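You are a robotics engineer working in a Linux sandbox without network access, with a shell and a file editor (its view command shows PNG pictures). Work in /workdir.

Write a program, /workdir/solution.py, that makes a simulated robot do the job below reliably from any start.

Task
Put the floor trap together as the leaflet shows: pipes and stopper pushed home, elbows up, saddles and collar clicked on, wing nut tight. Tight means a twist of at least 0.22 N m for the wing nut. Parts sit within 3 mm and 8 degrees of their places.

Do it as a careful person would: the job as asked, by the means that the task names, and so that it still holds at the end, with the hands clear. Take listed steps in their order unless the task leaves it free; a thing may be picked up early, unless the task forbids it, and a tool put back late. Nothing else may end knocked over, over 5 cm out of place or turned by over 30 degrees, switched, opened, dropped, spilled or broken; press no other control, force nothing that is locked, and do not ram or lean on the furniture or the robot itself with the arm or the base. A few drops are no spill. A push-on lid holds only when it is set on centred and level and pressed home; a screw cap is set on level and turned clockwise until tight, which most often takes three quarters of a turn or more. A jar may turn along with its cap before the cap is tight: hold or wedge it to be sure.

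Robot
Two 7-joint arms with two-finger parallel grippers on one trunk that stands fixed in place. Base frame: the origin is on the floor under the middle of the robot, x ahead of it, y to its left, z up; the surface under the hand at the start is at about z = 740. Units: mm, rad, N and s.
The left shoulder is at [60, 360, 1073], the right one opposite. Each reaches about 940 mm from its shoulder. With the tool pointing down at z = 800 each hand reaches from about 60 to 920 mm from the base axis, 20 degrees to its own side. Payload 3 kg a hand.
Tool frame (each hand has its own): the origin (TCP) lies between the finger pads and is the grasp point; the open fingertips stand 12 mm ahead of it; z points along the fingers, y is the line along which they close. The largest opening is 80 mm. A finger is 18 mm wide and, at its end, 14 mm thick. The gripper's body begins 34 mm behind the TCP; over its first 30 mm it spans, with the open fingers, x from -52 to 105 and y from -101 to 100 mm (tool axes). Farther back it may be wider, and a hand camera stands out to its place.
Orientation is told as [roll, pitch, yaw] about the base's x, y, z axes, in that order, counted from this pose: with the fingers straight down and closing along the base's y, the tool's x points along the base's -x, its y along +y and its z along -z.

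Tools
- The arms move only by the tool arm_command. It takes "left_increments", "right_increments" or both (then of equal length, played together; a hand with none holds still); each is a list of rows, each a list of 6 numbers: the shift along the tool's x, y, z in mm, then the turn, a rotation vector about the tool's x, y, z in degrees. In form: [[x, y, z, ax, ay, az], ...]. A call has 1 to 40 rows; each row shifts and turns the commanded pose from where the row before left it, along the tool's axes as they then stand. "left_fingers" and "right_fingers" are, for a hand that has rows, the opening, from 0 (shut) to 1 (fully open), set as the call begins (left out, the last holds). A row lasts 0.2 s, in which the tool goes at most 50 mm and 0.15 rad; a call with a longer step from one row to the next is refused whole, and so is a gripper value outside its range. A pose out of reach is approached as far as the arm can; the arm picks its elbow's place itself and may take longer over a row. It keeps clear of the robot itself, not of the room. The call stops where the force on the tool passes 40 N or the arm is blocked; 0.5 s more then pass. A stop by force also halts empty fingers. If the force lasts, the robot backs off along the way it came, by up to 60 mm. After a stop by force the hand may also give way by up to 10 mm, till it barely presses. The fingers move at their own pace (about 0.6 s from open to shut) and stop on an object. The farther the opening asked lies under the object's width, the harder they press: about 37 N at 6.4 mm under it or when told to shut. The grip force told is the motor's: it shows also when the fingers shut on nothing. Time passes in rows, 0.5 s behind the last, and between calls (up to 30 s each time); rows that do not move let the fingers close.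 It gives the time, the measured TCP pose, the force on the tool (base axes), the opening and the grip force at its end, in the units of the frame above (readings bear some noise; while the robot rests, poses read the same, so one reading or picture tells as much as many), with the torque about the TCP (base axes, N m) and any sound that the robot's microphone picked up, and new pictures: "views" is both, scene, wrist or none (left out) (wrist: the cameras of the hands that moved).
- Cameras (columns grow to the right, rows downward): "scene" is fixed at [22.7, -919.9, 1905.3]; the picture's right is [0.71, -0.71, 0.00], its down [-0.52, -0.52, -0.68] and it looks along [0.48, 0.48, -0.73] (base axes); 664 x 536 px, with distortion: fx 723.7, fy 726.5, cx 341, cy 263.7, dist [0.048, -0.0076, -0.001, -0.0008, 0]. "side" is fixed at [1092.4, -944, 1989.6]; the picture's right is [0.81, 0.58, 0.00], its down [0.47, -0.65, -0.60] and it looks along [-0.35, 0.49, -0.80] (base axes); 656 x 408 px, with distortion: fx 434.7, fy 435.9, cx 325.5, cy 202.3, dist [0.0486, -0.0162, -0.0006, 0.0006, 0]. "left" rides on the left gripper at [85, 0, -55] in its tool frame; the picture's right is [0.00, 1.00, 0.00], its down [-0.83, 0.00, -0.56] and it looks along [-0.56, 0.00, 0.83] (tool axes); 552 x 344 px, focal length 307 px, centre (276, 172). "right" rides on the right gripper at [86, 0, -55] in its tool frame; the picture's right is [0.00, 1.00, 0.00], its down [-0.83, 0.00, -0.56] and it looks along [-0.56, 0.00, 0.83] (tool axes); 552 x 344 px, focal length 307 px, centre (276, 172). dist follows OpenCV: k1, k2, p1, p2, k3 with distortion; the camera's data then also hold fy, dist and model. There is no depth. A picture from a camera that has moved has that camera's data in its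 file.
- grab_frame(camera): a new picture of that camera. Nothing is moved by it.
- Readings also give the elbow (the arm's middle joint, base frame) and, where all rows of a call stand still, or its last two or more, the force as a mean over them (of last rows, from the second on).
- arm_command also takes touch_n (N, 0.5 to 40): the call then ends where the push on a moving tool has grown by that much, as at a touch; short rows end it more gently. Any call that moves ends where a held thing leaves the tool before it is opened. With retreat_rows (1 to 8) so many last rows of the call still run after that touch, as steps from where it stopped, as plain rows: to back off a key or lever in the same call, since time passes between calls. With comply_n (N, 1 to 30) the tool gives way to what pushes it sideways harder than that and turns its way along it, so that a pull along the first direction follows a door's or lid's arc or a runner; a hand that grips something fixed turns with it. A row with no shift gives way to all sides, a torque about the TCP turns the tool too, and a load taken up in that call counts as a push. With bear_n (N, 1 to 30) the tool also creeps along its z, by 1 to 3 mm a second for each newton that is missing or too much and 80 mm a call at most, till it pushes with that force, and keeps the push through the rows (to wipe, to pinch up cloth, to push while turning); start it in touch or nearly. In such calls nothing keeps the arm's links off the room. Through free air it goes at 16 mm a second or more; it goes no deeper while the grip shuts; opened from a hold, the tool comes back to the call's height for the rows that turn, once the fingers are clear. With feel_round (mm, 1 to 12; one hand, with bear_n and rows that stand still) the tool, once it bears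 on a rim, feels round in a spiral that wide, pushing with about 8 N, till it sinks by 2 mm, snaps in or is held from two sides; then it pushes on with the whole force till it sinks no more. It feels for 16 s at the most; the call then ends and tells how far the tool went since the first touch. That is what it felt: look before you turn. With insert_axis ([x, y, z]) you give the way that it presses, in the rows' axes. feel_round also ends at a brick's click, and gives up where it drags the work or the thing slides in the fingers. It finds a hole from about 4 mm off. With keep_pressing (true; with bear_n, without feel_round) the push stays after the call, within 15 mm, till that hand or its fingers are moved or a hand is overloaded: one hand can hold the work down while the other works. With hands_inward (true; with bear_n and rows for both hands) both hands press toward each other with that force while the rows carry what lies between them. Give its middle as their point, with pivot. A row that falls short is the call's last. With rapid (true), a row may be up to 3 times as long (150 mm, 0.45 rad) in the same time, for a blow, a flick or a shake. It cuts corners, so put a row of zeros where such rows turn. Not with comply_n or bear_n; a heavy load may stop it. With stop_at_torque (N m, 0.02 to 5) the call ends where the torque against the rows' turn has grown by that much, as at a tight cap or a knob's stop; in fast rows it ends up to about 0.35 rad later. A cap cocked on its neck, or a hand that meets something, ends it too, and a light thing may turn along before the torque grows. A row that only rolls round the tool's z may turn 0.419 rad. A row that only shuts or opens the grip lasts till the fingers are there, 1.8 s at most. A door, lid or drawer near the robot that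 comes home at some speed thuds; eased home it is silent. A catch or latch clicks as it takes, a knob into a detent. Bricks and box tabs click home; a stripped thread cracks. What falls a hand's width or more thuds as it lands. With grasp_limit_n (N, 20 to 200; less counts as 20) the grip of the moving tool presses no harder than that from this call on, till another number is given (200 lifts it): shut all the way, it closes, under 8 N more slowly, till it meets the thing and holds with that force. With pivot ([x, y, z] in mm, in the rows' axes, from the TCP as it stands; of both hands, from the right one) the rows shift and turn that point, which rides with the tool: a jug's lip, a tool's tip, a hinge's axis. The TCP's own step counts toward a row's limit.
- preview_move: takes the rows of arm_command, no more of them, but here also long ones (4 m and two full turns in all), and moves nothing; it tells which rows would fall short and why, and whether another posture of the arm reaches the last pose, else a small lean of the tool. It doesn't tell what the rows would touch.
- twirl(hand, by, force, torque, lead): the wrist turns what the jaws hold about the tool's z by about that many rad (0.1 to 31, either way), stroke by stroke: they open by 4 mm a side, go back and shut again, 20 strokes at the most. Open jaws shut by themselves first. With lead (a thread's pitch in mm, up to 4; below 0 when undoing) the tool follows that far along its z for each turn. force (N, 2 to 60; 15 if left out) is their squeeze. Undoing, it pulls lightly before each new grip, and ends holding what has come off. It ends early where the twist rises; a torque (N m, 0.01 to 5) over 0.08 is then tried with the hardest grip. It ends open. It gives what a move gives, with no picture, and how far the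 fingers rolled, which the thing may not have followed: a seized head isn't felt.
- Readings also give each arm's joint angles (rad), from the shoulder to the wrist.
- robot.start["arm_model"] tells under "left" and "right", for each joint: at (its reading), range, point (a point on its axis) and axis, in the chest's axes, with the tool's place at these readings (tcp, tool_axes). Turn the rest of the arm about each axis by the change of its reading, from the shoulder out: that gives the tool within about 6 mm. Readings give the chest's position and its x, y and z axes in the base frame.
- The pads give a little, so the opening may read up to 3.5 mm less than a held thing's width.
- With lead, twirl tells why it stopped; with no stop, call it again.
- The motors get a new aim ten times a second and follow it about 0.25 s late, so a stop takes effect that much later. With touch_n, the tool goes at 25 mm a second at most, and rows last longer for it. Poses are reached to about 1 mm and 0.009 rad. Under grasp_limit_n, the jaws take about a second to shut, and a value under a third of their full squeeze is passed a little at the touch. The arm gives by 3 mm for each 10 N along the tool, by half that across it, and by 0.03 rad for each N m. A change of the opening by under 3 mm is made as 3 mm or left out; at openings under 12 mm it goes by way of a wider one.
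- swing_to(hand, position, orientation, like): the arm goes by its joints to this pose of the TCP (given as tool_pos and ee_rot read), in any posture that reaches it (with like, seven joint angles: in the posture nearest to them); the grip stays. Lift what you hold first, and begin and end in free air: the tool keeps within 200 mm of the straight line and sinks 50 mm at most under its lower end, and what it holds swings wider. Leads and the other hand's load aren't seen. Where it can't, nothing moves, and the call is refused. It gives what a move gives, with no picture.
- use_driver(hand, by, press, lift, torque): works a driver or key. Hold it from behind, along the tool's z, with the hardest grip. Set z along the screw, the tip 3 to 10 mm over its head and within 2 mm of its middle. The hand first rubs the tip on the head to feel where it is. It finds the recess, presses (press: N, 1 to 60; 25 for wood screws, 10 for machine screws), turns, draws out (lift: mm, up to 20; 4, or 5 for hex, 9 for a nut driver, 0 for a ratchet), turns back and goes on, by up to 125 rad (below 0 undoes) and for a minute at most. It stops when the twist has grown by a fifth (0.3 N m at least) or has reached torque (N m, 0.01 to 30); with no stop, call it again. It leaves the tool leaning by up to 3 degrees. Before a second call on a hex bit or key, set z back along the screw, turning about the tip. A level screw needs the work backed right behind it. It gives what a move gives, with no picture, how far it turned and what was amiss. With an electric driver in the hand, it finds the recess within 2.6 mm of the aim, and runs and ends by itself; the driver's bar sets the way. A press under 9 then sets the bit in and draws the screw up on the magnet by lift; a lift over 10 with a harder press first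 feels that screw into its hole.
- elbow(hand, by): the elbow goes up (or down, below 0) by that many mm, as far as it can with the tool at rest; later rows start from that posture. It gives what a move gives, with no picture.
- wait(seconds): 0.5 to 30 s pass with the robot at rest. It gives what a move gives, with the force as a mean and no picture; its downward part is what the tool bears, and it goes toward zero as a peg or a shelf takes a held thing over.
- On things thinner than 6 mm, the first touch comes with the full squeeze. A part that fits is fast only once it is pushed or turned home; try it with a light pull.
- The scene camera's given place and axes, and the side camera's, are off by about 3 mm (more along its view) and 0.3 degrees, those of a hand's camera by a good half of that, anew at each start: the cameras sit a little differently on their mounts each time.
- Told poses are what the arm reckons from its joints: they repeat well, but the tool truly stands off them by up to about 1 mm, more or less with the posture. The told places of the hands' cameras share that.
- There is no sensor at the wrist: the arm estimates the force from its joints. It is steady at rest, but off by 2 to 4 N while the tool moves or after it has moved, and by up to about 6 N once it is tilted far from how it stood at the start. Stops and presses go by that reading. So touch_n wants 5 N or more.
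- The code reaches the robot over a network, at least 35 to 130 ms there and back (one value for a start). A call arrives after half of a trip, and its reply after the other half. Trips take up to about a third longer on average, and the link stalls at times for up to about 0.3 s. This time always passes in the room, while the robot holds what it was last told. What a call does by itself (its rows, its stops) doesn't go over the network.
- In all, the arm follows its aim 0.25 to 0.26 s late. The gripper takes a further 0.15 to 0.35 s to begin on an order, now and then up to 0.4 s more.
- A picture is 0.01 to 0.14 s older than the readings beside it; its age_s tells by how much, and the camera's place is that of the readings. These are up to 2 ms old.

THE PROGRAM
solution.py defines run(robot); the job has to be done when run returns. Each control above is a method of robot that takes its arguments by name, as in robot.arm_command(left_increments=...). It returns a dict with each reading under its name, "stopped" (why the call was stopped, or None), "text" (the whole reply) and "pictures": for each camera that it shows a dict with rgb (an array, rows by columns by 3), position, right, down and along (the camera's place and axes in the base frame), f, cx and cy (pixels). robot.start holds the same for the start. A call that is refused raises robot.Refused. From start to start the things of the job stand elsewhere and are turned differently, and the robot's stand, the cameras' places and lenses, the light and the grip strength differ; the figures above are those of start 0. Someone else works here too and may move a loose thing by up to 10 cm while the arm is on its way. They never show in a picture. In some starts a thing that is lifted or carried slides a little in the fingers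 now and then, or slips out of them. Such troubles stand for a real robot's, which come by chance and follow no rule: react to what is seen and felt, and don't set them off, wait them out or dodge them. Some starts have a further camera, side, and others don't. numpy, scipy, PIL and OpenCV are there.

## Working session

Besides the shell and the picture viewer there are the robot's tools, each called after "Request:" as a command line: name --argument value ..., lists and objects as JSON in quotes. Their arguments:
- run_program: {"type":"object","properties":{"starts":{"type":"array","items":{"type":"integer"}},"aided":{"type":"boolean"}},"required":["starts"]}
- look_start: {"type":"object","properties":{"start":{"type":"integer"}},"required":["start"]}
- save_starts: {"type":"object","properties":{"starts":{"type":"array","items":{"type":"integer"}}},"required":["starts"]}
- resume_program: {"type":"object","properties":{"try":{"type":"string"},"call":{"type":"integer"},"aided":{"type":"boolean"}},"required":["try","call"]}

Start 0 reads:
clock: 0.0
left_tool_pos: [607.7, 231.4, 1169.7]
left_ee_rot: [0.0, 0.0, 0.0]
left_wrist_force: [0.0, 0.0, 0.0]
left_wrist_torque: [0.0, 0.0, 0.0]
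left_gripper_width: 80.0
left_gripper_force: 0.0
left_joint angles: [0.126, -0.002, 0.105, 1.815, 0.0, 1.328, 0.23]
left_elbow: [140.1, 341.0, 1389.0]
right_tool_pos: [537.8, -295.4, 1163.1]
right_ee_rot: [0.0, 0.0, 0.001]
right_wrist_force: [0.0, 0.0, 0.0]
right_wrist_torque: [0.0, 0.0, 0.0]
right_gripper_width: 80.0
right_gripper_force: 0.0
right_joint angles: [0.056, -0.248, 0.07, 2.105, 0.017, 1.285, 0.117]
right_elbow: [62.0, -354.1, 1400.1]
chest position: [0.0, -0.1, 1072.9]
chest axes: [[1.0, 0.0, 0.0], [0.0, 1.0, 0.0], [0.0, 0.0, 1.0]]
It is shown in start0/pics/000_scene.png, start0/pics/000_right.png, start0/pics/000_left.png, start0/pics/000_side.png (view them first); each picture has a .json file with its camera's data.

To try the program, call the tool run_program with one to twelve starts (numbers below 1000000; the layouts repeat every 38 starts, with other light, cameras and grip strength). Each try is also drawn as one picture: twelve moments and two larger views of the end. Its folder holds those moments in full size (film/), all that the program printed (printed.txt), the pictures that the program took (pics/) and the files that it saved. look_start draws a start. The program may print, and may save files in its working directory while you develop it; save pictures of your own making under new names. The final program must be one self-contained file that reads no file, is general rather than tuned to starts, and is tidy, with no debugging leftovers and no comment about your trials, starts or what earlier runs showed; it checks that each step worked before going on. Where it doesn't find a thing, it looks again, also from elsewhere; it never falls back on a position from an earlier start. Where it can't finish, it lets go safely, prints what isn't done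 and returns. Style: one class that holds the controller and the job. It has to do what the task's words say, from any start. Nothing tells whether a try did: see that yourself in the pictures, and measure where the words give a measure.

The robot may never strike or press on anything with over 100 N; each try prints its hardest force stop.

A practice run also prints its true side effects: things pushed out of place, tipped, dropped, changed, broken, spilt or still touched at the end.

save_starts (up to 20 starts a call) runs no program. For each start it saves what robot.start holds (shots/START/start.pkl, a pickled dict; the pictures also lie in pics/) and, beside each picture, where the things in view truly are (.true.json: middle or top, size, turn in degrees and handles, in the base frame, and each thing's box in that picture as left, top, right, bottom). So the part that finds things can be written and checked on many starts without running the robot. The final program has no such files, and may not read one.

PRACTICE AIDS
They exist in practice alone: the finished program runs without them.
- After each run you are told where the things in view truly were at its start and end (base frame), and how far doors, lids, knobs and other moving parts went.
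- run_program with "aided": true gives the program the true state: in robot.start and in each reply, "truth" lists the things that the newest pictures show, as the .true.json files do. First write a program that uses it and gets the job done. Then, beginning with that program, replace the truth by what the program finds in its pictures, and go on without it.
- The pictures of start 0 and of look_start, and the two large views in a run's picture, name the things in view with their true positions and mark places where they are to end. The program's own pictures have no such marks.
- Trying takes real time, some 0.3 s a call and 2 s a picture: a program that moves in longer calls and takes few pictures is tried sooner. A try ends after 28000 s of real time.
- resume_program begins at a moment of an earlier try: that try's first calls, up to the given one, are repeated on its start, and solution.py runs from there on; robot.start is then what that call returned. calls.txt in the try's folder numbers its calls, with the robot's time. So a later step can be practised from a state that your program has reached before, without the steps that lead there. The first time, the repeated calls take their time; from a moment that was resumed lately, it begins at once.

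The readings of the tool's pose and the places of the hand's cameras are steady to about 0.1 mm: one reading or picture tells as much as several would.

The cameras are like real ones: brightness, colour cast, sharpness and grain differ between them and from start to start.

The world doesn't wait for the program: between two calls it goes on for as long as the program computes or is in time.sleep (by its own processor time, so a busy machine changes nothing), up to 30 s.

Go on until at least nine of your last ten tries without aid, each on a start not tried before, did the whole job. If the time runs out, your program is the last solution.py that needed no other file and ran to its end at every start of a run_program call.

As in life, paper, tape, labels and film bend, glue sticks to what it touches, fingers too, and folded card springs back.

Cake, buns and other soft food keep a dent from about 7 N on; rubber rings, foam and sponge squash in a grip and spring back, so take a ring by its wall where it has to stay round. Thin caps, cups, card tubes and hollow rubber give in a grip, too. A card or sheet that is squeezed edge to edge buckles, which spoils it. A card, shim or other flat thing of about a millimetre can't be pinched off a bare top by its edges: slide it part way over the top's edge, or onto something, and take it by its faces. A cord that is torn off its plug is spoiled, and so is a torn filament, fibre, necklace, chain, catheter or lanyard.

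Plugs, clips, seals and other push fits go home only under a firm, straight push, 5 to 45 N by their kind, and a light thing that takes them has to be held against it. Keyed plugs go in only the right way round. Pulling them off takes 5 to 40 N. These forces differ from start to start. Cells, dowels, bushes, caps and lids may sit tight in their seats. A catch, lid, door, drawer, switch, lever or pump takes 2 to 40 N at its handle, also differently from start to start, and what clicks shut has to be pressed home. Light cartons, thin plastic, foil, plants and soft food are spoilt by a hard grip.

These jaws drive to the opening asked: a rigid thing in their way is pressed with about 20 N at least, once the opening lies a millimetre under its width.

```bash
cd /workdir; ls -laR . | head -60; cat start0/pics/*.json; nproc; free -g; python3 -c "import cv2, scipy, numpy; print(cv2.__version__, scipy.__version__, numpy.__version__)"; pip list 2>/dev/null
```

```text
.:
total 16
drwxr-xr-x  4 agent agent 4096 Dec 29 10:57 .
drwxr-xr-x 22 root  root  4096 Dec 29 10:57 ..
drwxr-xr-x  2 agent agent 4096 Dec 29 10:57 pics
drwxr-xr-x  3 agent agent 4096 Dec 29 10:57 start0

./pics:
total 8
drwxr-xr-x 2 agent agent 4096 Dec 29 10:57 .
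drwxr-xr-x 4 agent agent 4096 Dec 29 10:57 ..

./start0:
total 12
drwxr-xr-x 3 agent agent 4096 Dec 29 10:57 .
drwxr-xr-x 4 agent agent 4096 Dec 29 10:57 ..
drwxr-xr-x 2 agent agent 4096 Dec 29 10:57 pics

./start0/pics:
total 1564
drwxr-xr-x 2 agent agent   4096 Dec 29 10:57 .
drwxr-xr-x 3 agent agent   4096 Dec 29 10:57 ..
-rw-r--r-- 1 agent agent    195 Jan  1  1970 000_left.json
-rw-r--r-- 1 agent agent 308731 Jan  1  1970 000_left.png
-rw-r--r-- 1 agent agent    195 Jan  1  1970 000_right.json
-rw-r--r-- 1 agent agent 256729 Jan  1  1970 000_right.png
-rw-r--r-- 1 agent agent    273 Jan  1  1970 000_scene.json
-rw-r--r-- 1 agent agent 552202 Jan  1  1970 000_scene.png
-rw-r--r-- 1 agent agent    276 Jan  1  1970 000_side.json
-rw-r--r-- 1 agent agent 453732 Jan  1  1970 000_side.png
{"position": [524.2, 231.0, 1224.1], "right": [0.0012, 1.0, -0.0002], "down": [0.8271, -0.0009, 0.5621], "along": [0.5621, -0.0009, -0.8271], "f": 307.1, "cx": 276.0, "cy": 172.0, "age_s": 0.032}{"position": [451.7, -295.6, 1218.3], "right": [-0.0011, 1.0, -0.0003], "down": [0.8269, 0.0011, 0.5623], "along": [0.5623, 0.0004, -0.8269], "f": 307.1, "cx": 276.0, "cy": 172.0, "age_s": 0.022}{"position": [22.7, -919.9, 1905.3], "right": [0.7075, -0.7068, 0.0], "down": [-0.5156, -0.5161, -0.684], "along": [0.4834, 0.4839, -0.7295], "f": 723.7, "cx": 341.0, "cy": 263.7, "fy": 726.5, "dist": [0.048, -0.0076, -0.001, -0.0008, 0], "model": "radial", "age_s": 0.068}{"position": [1092.4, -944.0, 1989.6], "right": [0.8117, 0.5841, 0.0], "down": [0.4681, -0.6504, -0.5982], "along": [-0.3494, 0.4855, -0.8014], "f": 434.7, "cx": 325.5, "cy": 202.3, "fy": 435.9, "dist": [0.0486, -0.0162, -0.0006, 0.0006, 0], "model": "radial", "age_s": 0.039}2
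               total        used        free      shared  buff/cache   available
Mem:               3           0           3           0           0           3
Swap:              0           0           0
4.12.0 1.16.1 2.3.5
```

View /workdir/start0/pics/000_scene.png

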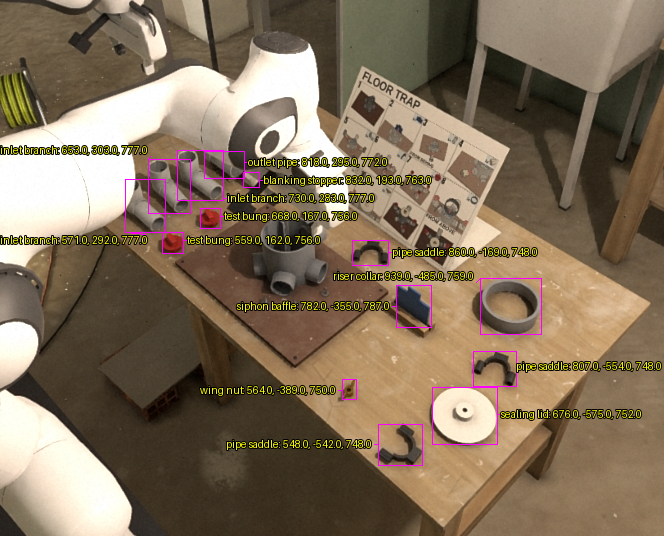

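View /workdir/start0/pics/000_right.png

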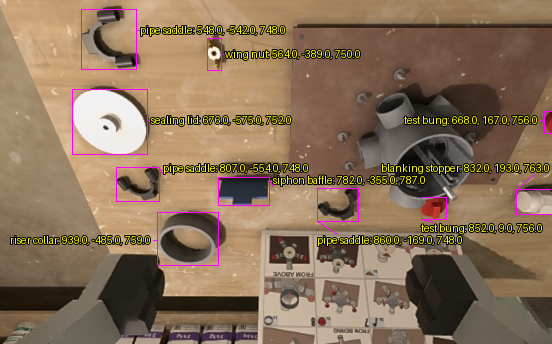

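View /workdir/start0/pics/000_left.png

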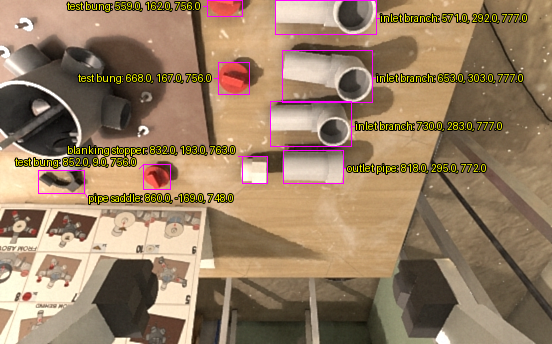

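View /workdir/start0/pics/000_side.png

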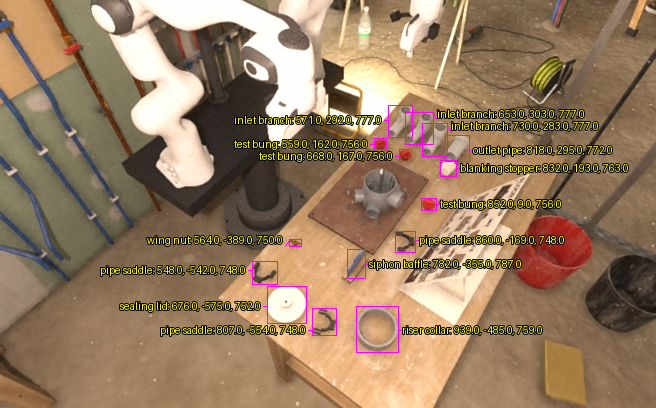

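Request:
save_starts --starts '[0,1,2,3,4,5,6,7,8,9,10,11,12,13,14,15,16,17,18,19]'

```text
shots/0: start.pkl, pics/000_scene.true.json, pics/000_right.true.json, pics/000_left.true.json, pics/000_side.true.json
shots/1: start.pkl, pics/000_scene.true.json, pics/000_right.true.json, pics/000_left.true.json, pics/000_side.true.json
shots/2: start.pkl, pics/000_scene.true.json, pics/000_right.true.json, pics/000_left.true.json, pics/000_side.true.json
shots/3: start.pkl, pics/000_scene.true.json, pics/000_right.true.json, pics/000_left.true.json, pics/000_side.true.json
shots/4: start.pkl, pics/000_scene.true.json, pics/000_right.true.json, pics/000_left.true.json, pics/000_side.true.json
shots/5: start.pkl, pics/000_scene.true.json, pics/000_right.true.json, pics/000_left.true.json, pics/000_side.true.json
shots/6: start.pkl, pics/000_scene.true.json, pics/000_right.true.json, pics/000_left.true.json, pics/000_side.true.json
shots/7: start.pkl, pics/000_scene.true.json, pics/000_right.true.json, pics/000_left.true.json, pics/000_side.true.json
shots/8: start.pkl, pics/000_scene.true.json, pics/000_right.true.json, pics/000_left.true.json, pics/000_side.true.json
shots/9: start.pkl, pics/000_scene.true.json, pics/000_right.true.json, pics/000_left.true.json, pics/000_side.true.json
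shots/10: start.pkl, pics/000_scene.true.json, pics/000_right.true.json, pics/000_left.true.json, pics/000_side.true.json
shots/11: start.pkl, pics/000_scene.true.json, pics/000_right.true.json, pics/000_left.true.json, pics/000_side.true.json
shots/12: start.pkl, pics/000_scene.true.json, pics/000_right.true.json, pics/000_left.true.json, pics/000_side.true.json
shots/13: start.pkl, pics/000_scene.true.json, pics/000_right.true.json, pics/000_left.true.json, pics/000_side.true.json
shots/14: start.pkl, pics/000_scene.true.json, pics/000_right.true.json, pics/000_left.true.json, pics/000_side.true.json
shots/15: start.pkl, pics/000_scene.true.json, pics/000_right.true.json, pics/000_left.true.json, pics/000_side.true.json
shots/16: start.pkl, pics/000_scene.true.json, pics/000_right.true.json, pics/000_left.true.json, pics/000_side.true.json
shots/17: start.pkl, pics/000_scene.true.json, pics/000_right.true.json, pics/000_left.true.json, pics/000_side.true.json
shots/18: start.pkl, pics/000_scene.true.json, pics/000_right.true.json, pics/000_left.true.json, pics/000_side.true.json
shots/19: start.pkl, pics/000_scene.true.json, pics/000_right.true.json, pics/000_left.true.json, pics/000_side.true.json
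```

```bash
cd /workdir; ls shots/0 shots/0/pics; python3 -c "
import json,pickle
d=json.load(open('shots/0/pics/000_side.true.json'))
print(type(d))
for t in (d if isinstance(d,list) else d.items()): print(t)
s=pickle.load(open('shots/0/start.pkl','rb'))
for k,v in s.items():
    if k=='pictures':
        for c,p in v.items(): print(c,{a:(b if a!='rgb' else b.shape) for a,b in p.items()})
    else: print(k,':',v)
"
```

```text
shots/0:
pics
start.pkl

shots/0/pics:
000_left.json
000_left.png
000_left.true.json
000_right.json
000_right.png
000_right.true.json
000_scene.json
000_scene.png
000_scene.true.json
000_side.json
000_side.png
000_side.true.json
<class 'dict'>
('time_s', 0.0)
('things', [{'name': 'test bung', 'centre': [559.0, 162.0, 756.0], 'size': [47.0, 47.0, 33.0], 'yaw': 79.0, 'tilt': 0, 'foot_top_z': [740.0, 773.0], 'box': [374, 138, 386, 149]}, {'name': 'test bung', 'centre': [852.0, 9.0, 756.0], 'size': [47.0, 47.0, 33.0], 'yaw': -167.0, 'tilt': 0, 'foot_top_z': [740.0, 773.0], 'box': [421, 198, 436, 210]}, {'name': 'test bung', 'centre': [668.0, 167.0, 756.0], 'size': [47.0, 47.0, 33.0], 'yaw': -107.0, 'tilt': 0, 'foot_top_z': [740.0, 773.0], 'box': [399, 149, 411, 161]}, {'name': 'siphon baffle', 'centre': [782.0, -355.0, 787.0], 'size': [84.0, 4.0, 86.0], 'yaw': -90.0, 'tilt': 2, 'foot_top_z': [744.0, 830.0], 'box': [347, 249, 365, 278]}, {'name': 'sealing lid', 'centre': [676.0, -575.0, 752.0], 'size': [116.0, 116.0, 25.0], 'yaw': 77.0, 'tilt': 0, 'foot_top_z': [740.0, 765.0], 'box': [267, 286, 306, 323]}, {'name': 'inlet branch', 'centre': [571.0, 292.0, 777.0], 'size': [47.0, 77.0, 121.0], 'yaw': 179.0, 'tilt': 87, 'foot_top_z': [735.0, 819.0], 'box': [388, 105, 412, 137]}, {'name': 'pipe saddle', 'centre': [548.0, -542.0, 748.0], 'size': [16.0, 78.0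, 58.0], 'yaw': -84.0, 'tilt': 91, 'foot_top_z': [739.0, 756.0], 'box': [252, 261, 277, 284]}, {'name': 'inlet branch', 'centre': [653.0, 303.0, 777.0], 'size': [47.0, 77.0, 121.0], 'yaw': 173.0, 'tilt': 87, 'foot_top_z': [735.0, 819.0], 'box': [405, 112, 433, 144]}, {'name': 'pipe saddle', 'centre': [807.0, -554.0, 748.0], 'size': [16.0, 78.0, 58.0], 'yaw': 20.0, 'tilt': 91, 'foot_top_z': [739.0, 756.0], 'box': [312, 308, 336, 335]}, {'name': 'inlet branch', 'centre': [730.0, 283.0, 777.0], 'size': [47.0, 77.0, 121.0], 'yaw': -178.0, 'tilt': 87, 'foot_top_z': [735.0, 819.0], 'box': [422, 123, 447, 156]}, {'name': 'pipe saddle', 'centre': [860.0, -169.0, 748.0], 'size': [16.0, 78.0, 58.0], 'yaw': 36.0, 'tilt': 91, 'foot_top_z': [739.0, 756.0], 'box': [395, 231, 415, 252]}, {'name': 'blanking stopper', 'centre': [832.0, 193.0, 763.0], 'size': [45.0, 45.0, 43.0], 'yaw': 178.0, 'tilt': 90, 'foot_top_z': [740.0, 785.0], 'box': [440, 160, 456, 176]}, {'name': 'outlet pipe', 'centre': [818.0, 295.0, 772.0], 'size': [57.0, 57.0, 100.0], 'yaw': -180.0, 'tilt': 88, 'foot_top_z': [740.0, 804.0], 'box': [445, 135, 469, 161]}, {'name': 'riser collar', 'centre': [939.0, -485.0, 759.0], 'size': [118.0, 118.0, 38.0], 'yaw': 171.0, 'tilt': 0, 'foot_top_z': [740.0, 778.0], 'box': [356, 306, 398, 352]}, {'name': 'wing nut', 'centre': [564.0, -389.0, 750.0], 'size': [44.0, 18.0, 21.0], 'yaw': 14.0, 'tilt': 0, 'foot_top_z': [740.0, 761.0], 'box': [289, 239, 301, 246]}])
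stopped : None
text : clock: 0.0
left_tool_pos: [607.7, 231.4, 1169.7]
left_ee_rot: [0.0, 0.0, 0.0]
left_wrist_force: [0.0, 0.0, 0.0]
left_wrist_torque: [0.0, 0.0, 0.0]
left_gripper_width: 80.0
left_gripper_force: 0.0
left_joint angles: [0.126, -0.002, 0.105, 1.815, 0.0, 1.328, 0.23]
left_elbow: [140.1, 341.0, 1389.0]
right_tool_pos: [537.8, -295.4, 1163.1]
right_ee_rot: [0.0, 0.0, 0.001]
right_wrist_force: [0.0, 0.0, 0.0]
right_wrist_torque: [0.0, 0.0, 0.0]
right_gripper_width: 80.0
right_gripper_force: 0.0
right_joint angles: [0.056, -0.248, 0.07, 2.105, 0.017, 1.285, 0.117]
right_elbow: [62.0, -354.1, 1400.1]
chest position: [0.0, -0.1, 1072.9]
chest axes: [[1.0, 0.0, 0.0], [0.0, 1.0, 0.0], [0.0, 0.0, 1.0]]
clock : 0.0
left_tool_pos : [607.7, 231.4, 1169.7]
left_ee_rot : [0.0, 0.0, 0.0]
left_wrist_force : [0.0, 0.0, 0.0]
left_wrist_torque : [0.0, 0.0, 0.0]
left_gripper_width : 80.0
left_gripper_force : 0.0
left_joint angles : [0.126, -0.002, 0.105, 1.815, 0.0, 1.328, 0.23]
left_elbow : [140.1, 341.0, 1389.0]
right_tool_pos : [537.8, -295.4, 1163.1]
right_ee_rot : [0.0, 0.0, 0.001]
right_wrist_force : [0.0, 0.0, 0.0]
right_wrist_torque : [0.0, 0.0, 0.0]
right_gripper_width : 80.0
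right_gripper_force : 0.0
right_joint angles : [0.056, -0.248, 0.07, 2.105, 0.017, 1.285, 0.117]
right_elbow : [62.0, -354.1, 1400.1]
chest position : [0.0, -0.1, 1072.9]
chest axes : [[1.0, 0.0, 0.0], [0.0, 1.0, 0.0], [0.0, 0.0, 1.0]]
scene {'position': array([  22.7, -919.9, 1905.3]), 'right': array([ 0.7075, -0.7068,  0.    ]), 'down': array([-0.5156, -0.5161, -0.684 ]), 'along': array([ 0.4834,  0.4839, -0.7295]), 'f': 723.7, 'cx': 341.0, 'cy': 263.7, 'fy': 726.5, 'dist': array([ 0.048 , -0.0076, -0.001 , -0.0008,  0.    ]), 'model': 'radial', 'age_s': 0.068, 'rgb': (536, 664, 3)}
right {'position': array([ 451.7, -295.6, 1218.3]), 'right': array([-1.1e-03,  1.0e+00, -3.0e-04]), 'down': array([0.8269, 0.0011, 0.5623]), 'along': array([ 5.623e-01,  4.000e-04, -8.269e-01]), 'f': 307.1, 'cx': 276.0, 'cy': 172.0, 'age_s': 0.022, 'rgb': (344, 552, 3)}
left {'position': array([ 524.2,  231. , 1224.1]), 'right': array([ 1.2e-03,  1.0e+00, -2.0e-04]), 'down': array([ 0.8271, -0.0009,  0.5621]), 'along': array([ 0.5621, -0.0009, -0.8271]), 'f': 307.1, 'cx': 276.0, 'cy': 172.0, 'age_s': 0.032, 'rgb': (344, 552, 3)}
side {'position': array([1092.4, -944. , 1989.6]), 'right': array([0.8117, 0.5841, 0.    ]), 'down': array([ 0.4681, -0.6504, -0.5982]), 'along': array([-0.3494,  0.4855, -0.8014]), 'f': 434.7, 'cx': 325.5, 'cy': 202.3, 'fy': 435.9, 'dist': array([ 0.0486, -0.0162, -0.0006,  0.0006,  0.    ]), 'model': 'radial', 'age_s': 0.039, 'rgb': (408, 656, 3)}
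arm_model : {'left': {'at': [0.12514, -0.00175, 0.10524, 1.81584, 0.00035, 1.32785, 0.23038], 'range': [[-2.86234, 2.86234], [-1.72788, 1.72788], [-2.86234, 2.86234], [0.10472, 3.03687], [-2.86234, 2.86234], [-0.57596, 3.12414], [-3.64774, 2.07694]], 'point': [[60.0, 360.0, 0.0], [60.0, 360.0, 0.0], [59.4, 360.1, 316.0], [139.8, 341.2, 316.1], [521.9, 251.6, 303.8], [521.9, 251.6, 303.8], [607.6, 231.5, 196.7]], 'axis': [[0.0, 0.0, -1.0], [0.1248, 0.9922, 0.0], [0.0018, -0.0002, -1.0], [0.2283, 0.9736, 0.0002], [-0.9449, 0.2216, 0.2408], [0.2283, 0.9736, -0.0001], [0.0003, 0.0, 1.0]], 'slides': [False, False, False, False, False, False, False], 'tcp': [607.6, 231.5, 96.7], 'tool_axes': [[-1.0, -0.0001, 0.0003], [-0.0001, 1.0, 0.0], [-0.0003, 0.0, -1.0]]}, 'right': {'at': [0.05637, -0.24853, 0.07051, 2.10557, 0.01763, 1.28369, 0.11746], 'range': [[-2.86234, 2.86234], [-1.72788, 1.72788], [-2.86234, 2.86234], [0.10472, 3.03687], [-2.86234, 2.86234], [-0.57596, 3.12414], [-3.64774, 2.07694]], 'point': [[60.0, -360.0, 0.0], [60.0, -360.0, 0.0], [-17.6, -364.4, 306.3], [61.7, -354.1, 326.5], [450.4, -305.9, 297.0], [450.4, -305.9, 297.0], [537.8, -295.4, 190.0]], 'axis': [[0.0, 0.0, 1.0], [-0.0563, 0.9984, 0.0], [-0.2456, -0.0139, 0.9693], [-0.1244, 0.9921, -0.0173], [0.9523, 0.1145, -0.2829], [-0.1195, 0.9928, -0.0004], [0.0003, -0.0004, -1.0]], 'slides': [False, False, False, False, False, False, False], 'tcp': [537.8, -295.4, 90.0], 'tool_axes': [[-1.0, -0.0023, -0.0003], [-0.0023, 1.0, -0.0004], [0.0003, -0.0004, -1.0]]}}
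```

Request:
save_starts --starts '[20,21,22,23,24,25,26,27,28,29,30,31,32,33,34,35,36,37]'

```text
shots/20: start.pkl, pics/000_scene.true.json, pics/000_right.true.json, pics/000_left.true.json, pics/000_side.true.json
shots/21: start.pkl, pics/000_scene.true.json, pics/000_right.true.json, pics/000_left.true.json, pics/000_side.true.json
shots/22: start.pkl, pics/000_scene.true.json, pics/000_right.true.json, pics/000_left.true.json, pics/000_side.true.json
shots/23: start.pkl, pics/000_scene.true.json, pics/000_right.true.json, pics/000_left.true.json, pics/000_side.true.json
shots/24: start.pkl, pics/000_scene.true.json, pics/000_right.true.json, pics/000_left.true.json, pics/000_side.true.json
shots/25: start.pkl, pics/000_scene.true.json, pics/000_right.true.json, pics/000_left.true.json, pics/000_side.true.json
shots/26: start.pkl, pics/000_scene.true.json, pics/000_right.true.json, pics/000_left.true.json, pics/000_side.true.json
shots/27: start.pkl, pics/000_scene.true.json, pics/000_right.true.json, pics/000_left.true.json, pics/000_side.true.json
shots/28: start.pkl, pics/000_scene.true.json, pics/000_right.true.json, pics/000_left.true.json, pics/000_side.true.json
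shots/29: start.pkl, pics/000_scene.true.json, pics/000_right.true.json, pics/000_left.true.json, pics/000_side.true.json
shots/30: start.pkl, pics/000_scene.true.json, pics/000_right.true.json, pics/000_left.true.json, pics/000_side.true.json
shots/31: start.pkl, pics/000_scene.true.json, pics/000_right.true.json, pics/000_left.true.json, pics/000_side.true.json
shots/32: start.pkl, pics/000_scene.true.json, pics/000_right.true.json, pics/000_left.true.json, pics/000_side.true.json
shots/33: start.pkl, pics/000_scene.true.json, pics/000_right.true.json, pics/000_left.true.json, pics/000_side.true.json
shots/34: start.pkl, pics/000_scene.true.json, pics/000_right.true.json, pics/000_left.true.json, pics/000_side.true.json
shots/35: start.pkl, pics/000_scene.true.json, pics/000_right.true.json, pics/000_left.true.json, pics/000_side.true.json
shots/36: start.pkl, pics/000_scene.true.json, pics/000_right.true.json, pics/000_left.true.json, pics/000_side.true.json
shots/37: start.pkl, pics/000_scene.true.json, pics/000_right.true.json, pics/000_left.true.json, pics/000_side.true.json
```

```bash
cd /workdir; mkdir -p tmp; cat > sheet.py <<'E'
import sys,cv2,numpy as np
def sheet(files,out,cols,scale=1.0,labels=None):
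    ims=[cv2.imread(f) if isinstance(f,str) else f for f in files]
    ims=[cv2.resize(i,None,fx=scale,fy=scale,interpolation=cv2.INTER_AREA if scale<1 else cv2.INTER_CUBIC) for i in ims]
    h=max(i.shape[0] for i in ims);w=max(i.shape[1] for i in ims)
    rows=(len(ims)+cols-1)//cols
    S=np.zeros((rows*h,cols*w,3),np.uint8)
    for k,i in enumerate(ims):
        if labels: cv2.putText(i,str(labels[k]),(4,16),0,0.55,(0,255,255),2)
        S[k//cols*h:k//cols*h+i.shape[0],k%cols*w:k%cols*w+i.shape[1]]=i
    cv2.imwrite(out,S)
if __name__=='__main__':
    sheet(sys.argv[4:],sys.argv[1],int(sys.argv[2]),float(sys.argv[3]),[f.split('/')[-1][:-4] for f in sys.argv[4:]])
E
python3 -c "
from sheet import *
sheet([f'shots/{i}/pics/000_scene.png' for i in range(1,13)],'tmp/a.png',4,0.7,list(range(1,13)))
import pickle
for i in range(38):
    s=pickle.load(open(f'shots/{i}/start.pkl','rb'))
    print(i,s['left_tool_pos'],s['right_tool_pos'],s['chest position'],[(c,p['rgb'].shape[:2],round(p['f'])) for c,p in s['pictures'].items()], s['pictures']['scene']['position'])
"
```

```text
0 [607.7, 231.4, 1169.7] [537.8, -295.4, 1163.1] [0.0, -0.1, 1072.9] [('scene', (536, 664), 724), ('right', (344, 552), 307), ('left', (344, 552), 307), ('side', (408, 656), 435)] [  22.7 -919.9 1905.3]
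1 [506.2, 266.6, 1114.4] [520.2, -205.2, 1133.7] [-0.1, 0.1, 1073.2] [('scene', (536, 664), 542), ('right', (344, 552), 307), ('left', (344, 552), 307), ('side', (408, 656), 544)] [1342.7  163.5 1597.8]
2 [637.4, 223.4, 1111.2] [623.3, -249.3, 1066.2] [-0.1, 0.2, 1073.1] [('scene', (536, 664), 499), ('right', (344, 552), 307), ('left', (344, 552), 307), ('side', (408, 656), 544)] [1284.6 -529.7 1659.9]
3 [518.1, 225.3, 1093.0] [558.4, -272.0, 1161.5] [-0.1, -0.2, 1073.0] [('scene', (536, 664), 435), ('right', (344, 552), 307), ('left', (344, 552), 307), ('side', (408, 656), 544)] [ 897.5 -663.2 1848.1]
4 [464.8, 231.9, 1123.7] [519.3, -199.4, 1108.2] [0.1, -0.1, 1072.9] [('scene', (536, 664), 536), ('right', (344, 552), 307), ('left', (344, 552), 307), ('side', (408, 656), 332)] [  22.2 -744.6 1508.3]
5 [468.9, 305.1, 1110.3] [559.6, -176.2, 1122.0] [-0.2, 0.1, 1073.0] [('scene', (536, 664), 555), ('right', (344, 552), 307), ('left', (344, 552), 307), ('side', (408, 656), 544)] [ 949.8  770.3 1559.6]
6 [518.9, 374.5, 1163.4] [506.7, -169.9, 1064.9] [0.1, 0.1, 1073.1] [('scene', (536, 664), 716), ('right', (344, 552), 307), ('left', (344, 552), 307), ('side', (408, 656), 544)] [ -69.8  607.  1464.5]
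7 [474.4, 242.4, 1083.8] [637.0, -262.8, 1074.0] [0.0, -0.2, 1073.0] [('scene', (536, 664), 454), ('right', (344, 552), 307), ('left', (344, 552), 307), ('side', (408, 656), 378)] [1203.5 -620.6 1693.8]
8 [461.8, 231.1, 1091.3] [647.4, -207.8, 1160.7] [0.2, -0.0, 1073.0] [('scene', (536, 664), 658), ('right', (344, 552), 307), ('left', (344, 552), 307), ('side', (408, 656), 437)] [ 182.8 -725.4 1705.6]
9 [496.3, 246.5, 1063.0] [603.4, -233.9, 1122.8] [-0.0, -0.0, 1072.9] [('scene', (536, 664), 494), ('right', (344, 552), 307), ('left', (344, 552), 307), ('side', (408, 656), 544)] [1093.4 -489.  1775.4]
10 [479.4, 212.1, 1124.4] [595.1, -179.9, 1092.8] [0.0, 0.0, 1073.0] [('scene', (536, 664), 724), ('right', (344, 552), 307), ('left', (344, 552), 307), ('side', (408, 656), 544)] [  79.2  649.8 1571.1]
11 [592.4, 198.5, 1150.6] [565.2, -300.0, 1083.4] [0.1, -0.3, 1072.9] [('scene', (536, 664), 432), ('right', (344, 552), 307), ('left', (344, 552), 307), ('side', (408, 656), 450)] [ 858.2 -668.8 1809.2]
12 [506.5, 297.3, 1145.4] [663.8, -92.5, 1154.5] [-0.0, 0.0, 1072.9] [('scene', (536, 664), 507), ('right', (344, 552), 307), ('left', (344, 552), 307), ('side', (408, 656), 543)] [ 414.6 -750.6 1584.2]
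13 [480.0, 251.8, 1117.3] [482.0, -179.5, 1124.4] [0.2, 0.1, 1073.0] [('scene', (536, 664), 545), ('right', (344, 552), 307), ('left', (344, 552), 307), ('side', (408, 656), 544)] [  73.1 -872.7 1475.5]
14 [549.0, 132.7, 1106.6] [511.4, -282.7, 1085.1] [0.0, -0.1, 1073.1] [('scene', (536, 664), 497), ('right', (344, 552), 307), ('left', (344, 552), 307), ('side', (408, 656), 544)] [1180.3 -456.8 1785. ]
15 [557.1, 270.2, 1117.6] [494.8, -170.7, 1130.8] [-0.0, -0.2, 1073.1] [('scene', (536, 664), 512), ('right', (344, 552), 307), ('left', (344, 552), 307), ('side', (408, 656), 472)] [1400.8   62.1 1638.2]
16 [442.4, 263.7, 1074.2] [498.3, -164.7, 1100.7] [-0.0, 0.0, 1073.0] [('scene', (536, 664), 506), ('right', (344, 552), 307), ('left', (344, 552), 307), ('side', (408, 656), 348)] [ 359.1  565.3 1796.5]
17 [541.6, 243.6, 1119.4] [641.1, -245.0, 1113.1] [0.1, -0.1, 1073.0] [('scene', (536, 664), 724), ('right', (344, 552), 307), ('left', (344, 552), 307), ('side', (408, 656), 431)] [ -57.9  941.4 1625.2]
18 [477.4, 237.4, 1110.8] [520.5, -209.0, 1117.6] [-0.1, -0.1, 1073.1] [('scene', (536, 664), 656), ('right', (344, 552), 307), ('left', (344, 552), 307), ('side', (408, 656), 544)] [ 254.2 -777.  1652.5]
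19 [610.4, 329.8, 1087.0] [650.5, -179.7, 1084.3] [-0.1, -0.0, 1072.8] [('scene', (536, 664), 682), ('right', (344, 552), 307), ('left', (344, 552), 307), ('side', (408, 656), 544)] [1488.3 -583.2 1968. ]
20 [434.6, 360.5, 1072.2] [536.2, -135.6, 1100.8] [-0.0, -0.1, 1073.1] [('scene', (536, 664), 724), ('right', (344, 552), 307), ('left', (344, 552), 307), ('side', (408, 656), 338)] [ 139.7 -998.1 1689.1]
21 [500.6, 324.7, 1114.3] [501.7, -137.6, 1067.6] [0.1, -0.1, 1072.9] [('scene', (536, 664), 529), ('right', (344, 552), 307), ('left', (344, 552), 307), ('side', (408, 656), 413)] [1355.8  -24.4 1749.8]
22 [550.9, 306.1, 1144.9] [655.3, -223.4, 1101.1] [-0.0, -0.2, 1073.0] [('scene', (536, 664), 435), ('right', (344, 552), 307), ('left', (344, 552), 307), ('side', (408, 656), 544)] [1154.2 -470.6 1788.3]
23 [533.1, 175.8, 1069.8] [466.8, -248.2, 1159.7] [-0.0, -0.2, 1073.0] [('scene', (536, 664), 619), ('right', (344, 552), 307), ('left', (344, 552), 307), ('side', (408, 656), 544)] [  69.  -856.5 1441.5]
24 [543.0, 272.8, 1143.7] [546.8, -226.7, 1071.3] [0.0, -0.1, 1072.8] [('scene', (536, 664), 549), ('right', (344, 552), 307), ('left', (344, 552), 307), ('side', (408, 656), 544)] [1169.9   41.4 1794.9]
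25 [425.4, 358.3, 1148.2] [639.7, -123.8, 1064.0] [-0.1, -0.1, 1073.0] [('scene', (536, 664), 537), ('right', (344, 552), 307), ('left', (344, 552), 307), ('side', (408, 656), 544)] [1450.1 -130.9 1643.7]
26 [552.9, 289.2, 1154.4] [579.6, -234.1, 1115.5] [0.0, -0.2, 1072.9] [('scene', (536, 664), 464), ('right', (344, 552), 307), ('left', (344, 552), 307), ('side', (408, 656), 544)] [1142.3 -646.5 1546.2]
27 [488.9, 363.1, 1094.0] [540.4, -146.9, 1110.4] [-0.1, 0.1, 1073.2] [('scene', (536, 664), 724), ('right', (344, 552), 307), ('left', (344, 552), 307), ('side', (408, 656), 450)] [  -78.6 -1031.8  1611.3]
28 [623.8, 243.4, 1107.6] [470.2, -280.3, 1150.8] [-0.2, 0.0, 1072.9] [('scene', (536, 664), 570), ('right', (344, 552), 307), ('left', (344, 552), 307), ('side', (408, 656), 405)] [ 240.9 -936.8 1586.9]
29 [464.5, 243.5, 1080.3] [481.6, -264.5, 1148.9] [-0.2, 0.1, 1072.9] [('scene', (536, 664), 558), ('right', (344, 552), 307), ('left', (344, 552), 307), ('side', (408, 656), 544)] [1368.6  -72.1 1680.9]
30 [562.1, 259.9, 1160.7] [549.5, -131.7, 1069.9] [-0.2, -0.1, 1072.9] [('scene', (536, 664), 560), ('right', (344, 552), 307), ('left', (344, 552), 307), ('side', (408, 656), 454)] [ 155.7  761.4 1506.9]
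31 [494.9, 178.1, 1146.4] [506.3, -267.4, 1134.2] [-0.0, 0.0, 1073.0] [('scene', (536, 664), 549), ('right', (344, 552), 307), ('left', (344, 552), 307), ('side', (408, 656), 544)] [1222.6   65.5 1769.6]
32 [484.9, 213.0, 1073.9] [593.0, -296.0, 1165.8] [0.0, -0.1, 1073.1] [('scene', (536, 664), 601), ('right', (344, 552), 307), ('left', (344, 552), 307), ('side', (408, 656), 544)] [  84.4 -692.2 1631.3]
33 [498.5, 188.9, 1063.7] [521.1, -195.0, 1103.5] [-0.1, -0.0, 1073.1] [('scene', (536, 664), 544), ('right', (344, 552), 307), ('left', (344, 552), 307), ('side', (408, 656), 544)] [  65.9 -839.2 1464.6]
34 [455.9, 251.3, 1097.3] [634.3, -245.7, 1116.9] [0.1, 0.1, 1073.0] [('scene', (536, 664), 724), ('right', (344, 552), 307), ('left', (344, 552), 307), ('side', (408, 656), 369)] [  -64.9 -1305.9  2022.1]
35 [520.5, 311.9, 1135.9] [496.6, -165.1, 1109.4] [-0.2, -0.1, 1072.9] [('scene', (536, 664), 495), ('right', (344, 552), 307), ('left', (344, 552), 307), ('side', (408, 656), 544)] [ 875.7  591.7 1777.9]
36 [489.2, 208.8, 1158.5] [627.1, -260.4, 1146.4] [-0.1, 0.0, 1073.0] [('scene', (536, 664), 429), ('right', (344, 552), 307), ('left', (344, 552), 307), ('side', (408, 656), 544)] [1116.8 -682.4 1700. ]
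37 [452.4, 313.4, 1142.4] [569.2, -173.5, 1102.9] [0.1, 0.0, 1073.0] [('scene', (536, 664), 482), ('right', (344, 552), 307), ('left', (344, 552), 307), ('side', (408, 656), 467)] [ 487.6  782.7 1646.5]
```

View /workdir/tmp/a.png

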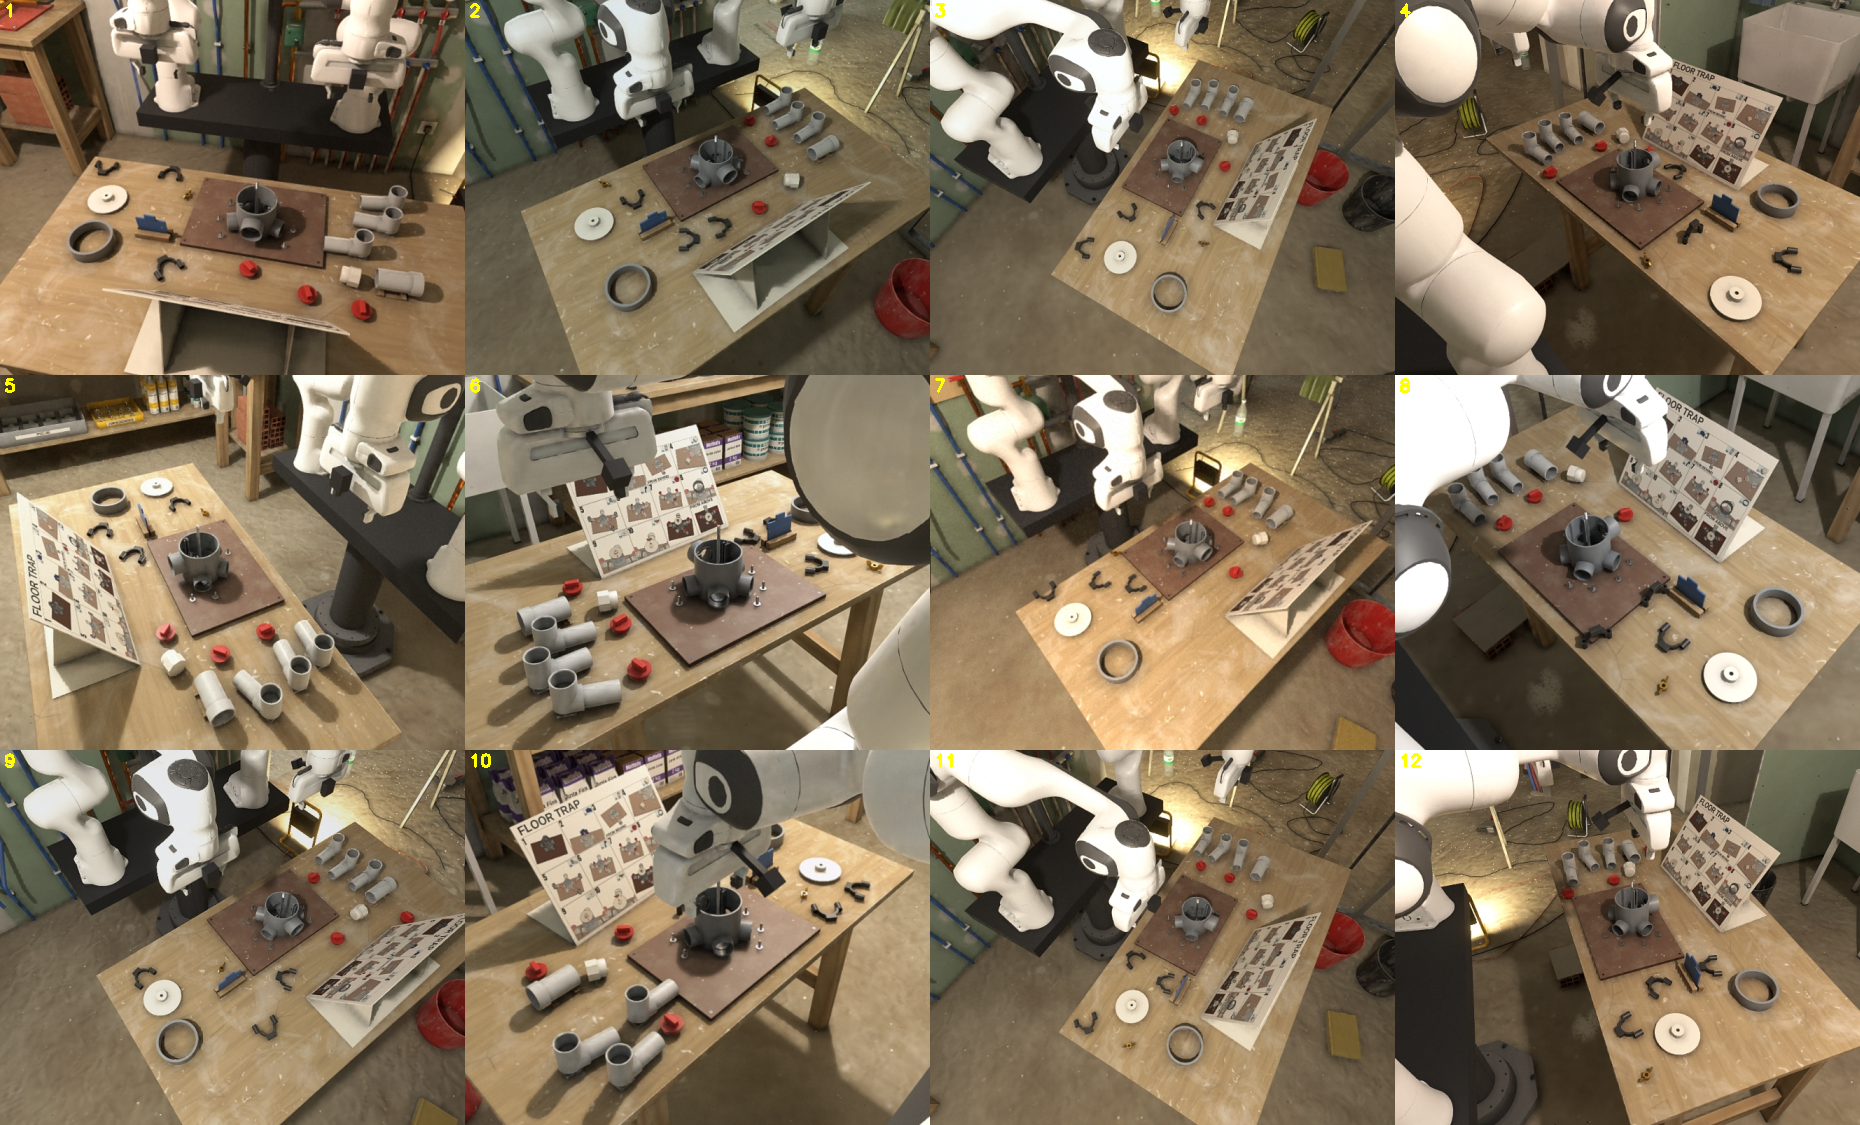

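```bash
cd /workdir; cat > truth.py <<'E'
import json,glob
def truth(i):
    T={}
    for f in glob.glob(f'shots/{i}/pics/*.true.json'):
        for t in json.load(open(f))['things']:
            T[(t['name'],tuple(t['centre']))]=t
    return [T[k] for k in sorted(T)]
E
python3 -c "
from truth import *
import numpy as np,collections
A=collections.defaultdict(list)
for i in range(38):
    for t in truth(i): A[t['name']].append(t['centre']+[t['yaw'],t['tilt']]+t['size']+t['foot_top_z'])
np.set_printoptions(linewidth=200,suppress=True)
for k,v in A.items():
    v=np.array(v); print(k,len(v)); print('   ',v.min(0)); print('   ',v.max(0))
for k in ['inlet branch','outlet pipe','blanking stopper','siphon baffle']:
    print(k,sorted(int(a[3])%360 for a in A[k]))
print(set(k for i in range(38) for t in truth(i) for k in t))
"
```

```text
blanking stopper 38
    [ 728.  110.  763. -176.   90.   45.   45.   43.  740.  785.]
    [881. 342. 763. 180.  90.  45.  45.  43. 740. 785.]
inlet branch 114
    [ 486.  181.  777. -180.   87.   47.   77.  121.  735.  819.]
    [746. 488. 777. 180.  87.  47.  77. 121. 735. 819.]
outlet pipe 38
    [ 768.  244.  772. -180.   88.   57.   57.  100.  740.  804.]
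    [ 818.  445.  772. -180.   88.   57.   57.  100.  740.  804.]
pipe saddle 114
    [ 451. -613.  748. -179.    0.   16.   78.   58.  739.  756.]
    [924.  38. 769. 180.  92.  16.  78.  58. 740. 798.]
riser collar 38
    [ 736. -595.  759. -175.    0.  118.  118.   38.  740.  778.]
    [ 951. -307.  759.  177.    0.  118.  118.   38.  740.  778.]
sealing lid 38
    [ 494. -607.  752. -163.    0.  116.  116.   25.  740.  765.]
    [ 677. -265.  752.  175.    0.  116.  116.   25.  740.  765.]
siphon baffle 38
    [ 731. -405.  787.  -90.    2.   84.    4.   86.  744.  830.]
    [ 782. -205.  787.  -90.    2.   84.    4.   86.  744.  830.]
test bung 114
    [ 470. -179.  756. -179.    0.   47.   47.   33.  740.  773.]
    [911. 539. 756. 173.   0.  47.  47.  33. 740. 773.]
wing nut 38
    [ 465. -604.  750. -177.    0.   44.   18.   21.  740.  761.]
    [ 868. -158.  750.  173.    0.   44.   18.   21.  740.  761.]
inlet branch [160, 161, 161, 163, 164, 168, 168, 169, 169, 170, 170, 171, 171, 172, 172, 172, 172, 173, 173, 173, 173, 174, 174, 174, 174, 174, 175, 175, 175, 175, 175, 175, 176, 176, 176, 177, 177, 178, 178, 178, 178, 178, 179, 179, 179, 179, 179, 179, 179, 179, 179, 180, 180, 180, 180, 180, 181, 181, 181, 181, 181, 181, 181, 181, 181, 182, 182, 182, 182, 182, 182, 182, 183, 183, 183, 183, 184, 184, 184, 184, 184, 184, 184, 184, 184, 185, 185, 185, 187, 187, 187, 187, 187, 187, 187, 188, 188, 188, 189, 189, 189, 189, 190, 190, 191, 191, 191, 192, 192, 193, 193, 197, 198, 200]
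outlet pipe [180, 180, 180, 180, 180, 180, 180, 180, 180, 180, 180, 180, 180, 180, 180, 180, 180, 180, 180, 180, 180, 180, 180, 180, 180, 180, 180, 180, 180, 180, 180, 180, 180, 180, 180, 180, 180, 180]
blanking stopper [142, 145, 151, 151, 154, 155, 159, 164, 164, 167, 170, 171, 172, 173, 174, 176, 176, 178, 178, 180, 184, 186, 186, 192, 194, 194, 196, 199, 202, 204, 204, 204, 204, 206, 206, 209, 209, 219]
siphon baffle [270, 270, 270, 270, 270, 270, 270, 270, 270, 270, 270, 270, 270, 270, 270, 270, 270, 270, 270, 270, 270, 270, 270, 270, 270, 270, 270, 270, 270, 270, 270, 270, 270, 270, 270, 270, 270, 270]
{'size', 'tilt', 'yaw', 'centre', 'name', 'foot_top_z', 'box'}
```

Request:
look_start --start 6

```text
clock: 0.0
left_tool_pos: [518.9, 374.5, 1163.4]
left_ee_rot: [0.0, 0.0, 0.0]
left_wrist_force: [0.0, 0.0, 0.0]
left_wrist_torque: [0.0, 0.0, 0.0]
left_gripper_width: 79.9
left_gripper_force: 0.2
left_joint angles: [-0.003, -0.318, -0.024, 2.173, -0.009, 1.286, -0.024]
left_elbow: [40.0, 362.1, 1399.1]
right_tool_pos: [506.7, -169.9, 1064.9]
right_ee_rot: [0.0, 0.0, 0.0]
right_wrist_force: [0.0, 0.0, 0.0]
right_wrist_torque: [0.0, 0.0, 0.0]
right_gripper_width: 79.9
right_gripper_force: 0.0
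right_joint angles: [0.304, -0.176, 0.094, 2.288, 0.019, 1.03, 0.387]
right_elbow: [82.0, -344.9, 1398.9]
chest position: [0.1, 0.1, 1073.1]
chest axes: [[1.0, 0.0, 0.0], [0.0, 1.0, 0.0], [0.0, 0.0, 1.0]]
pictures: runs/003_start6/pics/000_scene.png, runs/003_start6/pics/000_right.png, runs/003_start6/pics/000_left.png, runs/003_start6/pics/000_side.png
```

View /workdir/runs/003_start6/pics/000_scene.png

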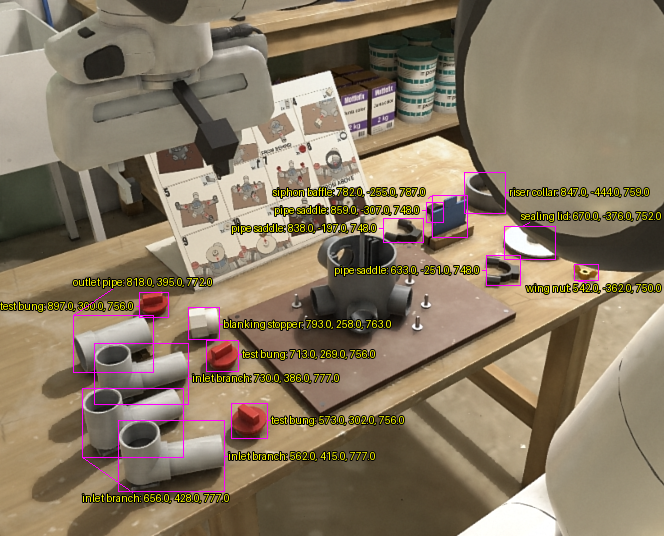

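```bash
cd /workdir; cat > base.py <<'E'
import numpy as np, cv2, pickle
from scipy.spatial.transform import Rotation as Rot
np.set_printoptions(precision=2,suppress=True,linewidth=200)
R0=np.diag([-1.,1,-1])
def ori(yaw=0,pitch=0,roll=0):
    return Rot.from_euler('xyz',[roll,pitch,yaw],degrees=True).as_matrix()@R0
class Dev:
    def __init__(s,robot):
        s.r=robot; s.last=dict(robot.start); s.n=0
    def pose(s,h):
        return np.array(s.last[h+'_tool_pos'],float), Rot.from_euler('xyz',s.last[h+'_ee_rot']).as_matrix()@R0
    def upd(s,r):
        s.last.update(r); return r
    def rows(s,h,p,R=None,step=40,turn=7.5,start=None):
        p0,Ra=start or s.pose(h)
        R=Ra if R is None else R
        rv=Rot.from_matrix(Ra.T@R).as_rotvec()
        n=max(1,int(np.ceil(max(np.linalg.norm(p-p0)/step,np.degrees(np.linalg.norm(rv))/turn))))
        out=[];Rc=Ra
        for i in range(n):
            out.append([*(Rc.T@(p-p0)/n),*np.degrees(rv/n)])
            Rc=Rc@Rot.from_rotvec(rv/n).as_matrix()
        return [[float(v) for v in r] for r in out]
    def cmd(s,h,rows,fingers=None,**k):
        if fingers is not None: k[h+'_fingers']=fingers
        return s.upd(s.r.arm_command(**{h+'_increments':rows},**k))
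    def go(s,h,p,R=None,step=40,turn=7.5,fingers=None,**k):
        rows=s.rows(h,np.array(p,float),R,step,turn)
        for i in range(0,len(rows),40):
            r=s.cmd(h,rows[i:i+40],fingers,**k)
            if r['stopped']: break
        s.show(h,r,p)
        return r
    def show(s,h,r,p=None):
        print(h[0],'t%.1f'%r['clock'],np.array(r[h+'_tool_pos']),np.degrees(r[h+'_ee_rot']),'F',np.array(r[h+'_wrist_force']),'T',np.array(r[h+'_wrist_torque']),'w',r[h+'_gripper_width'],r[h+'_gripper_force'],'' if p is None else 'err %.1f'%np.linalg.norm(np.array(p)-r[h+'_tool_pos']),r['stopped'] or '',s.extra(r))
    def extra(s,r):
        return ' | '.join(l for l in r['text'].split('\n') if not l.startswith(('clock','left_','right_','chest','pictures')))
    def snap(s,cam,name):
        r=s.r.grab_frame(camera=cam)
        pic=r['pictures'][cam]
        pickle.dump((pic,{k:v for k,v in s.last.items() if k not in('pictures','arm_model')},r.get('truth')),open(name+'.pkl','wb'))
        cv2.imwrite(name+'.png',pic['rgb'][...,::-1])
        return pic
    def cam_to(s,h,c,R):
        return s.go(h,np.array(c)-R@np.array([86,0,-55.]),R)
E
cat base.py > solution.py; cat >> solution.py <<'E'
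def run(robot):
    d=Dev(robot)
    print([a for a in dir(robot) if not a.startswith('_')])
    d.go('left',[500,400,1170],ori())
    r=d.cam_to('right',[620,-60,1120],ori(0,-20))
    print(r['text'])
    d.snap('right','a0')
    d.cam_to('right',[700,-60,1100],ori(0,-25))
    d.snap('right','a1')
    d.cam_to('right',[650,-60,1100],ori(0,34))
    d.snap('right','a2')
E
```

```text
(no output)
```

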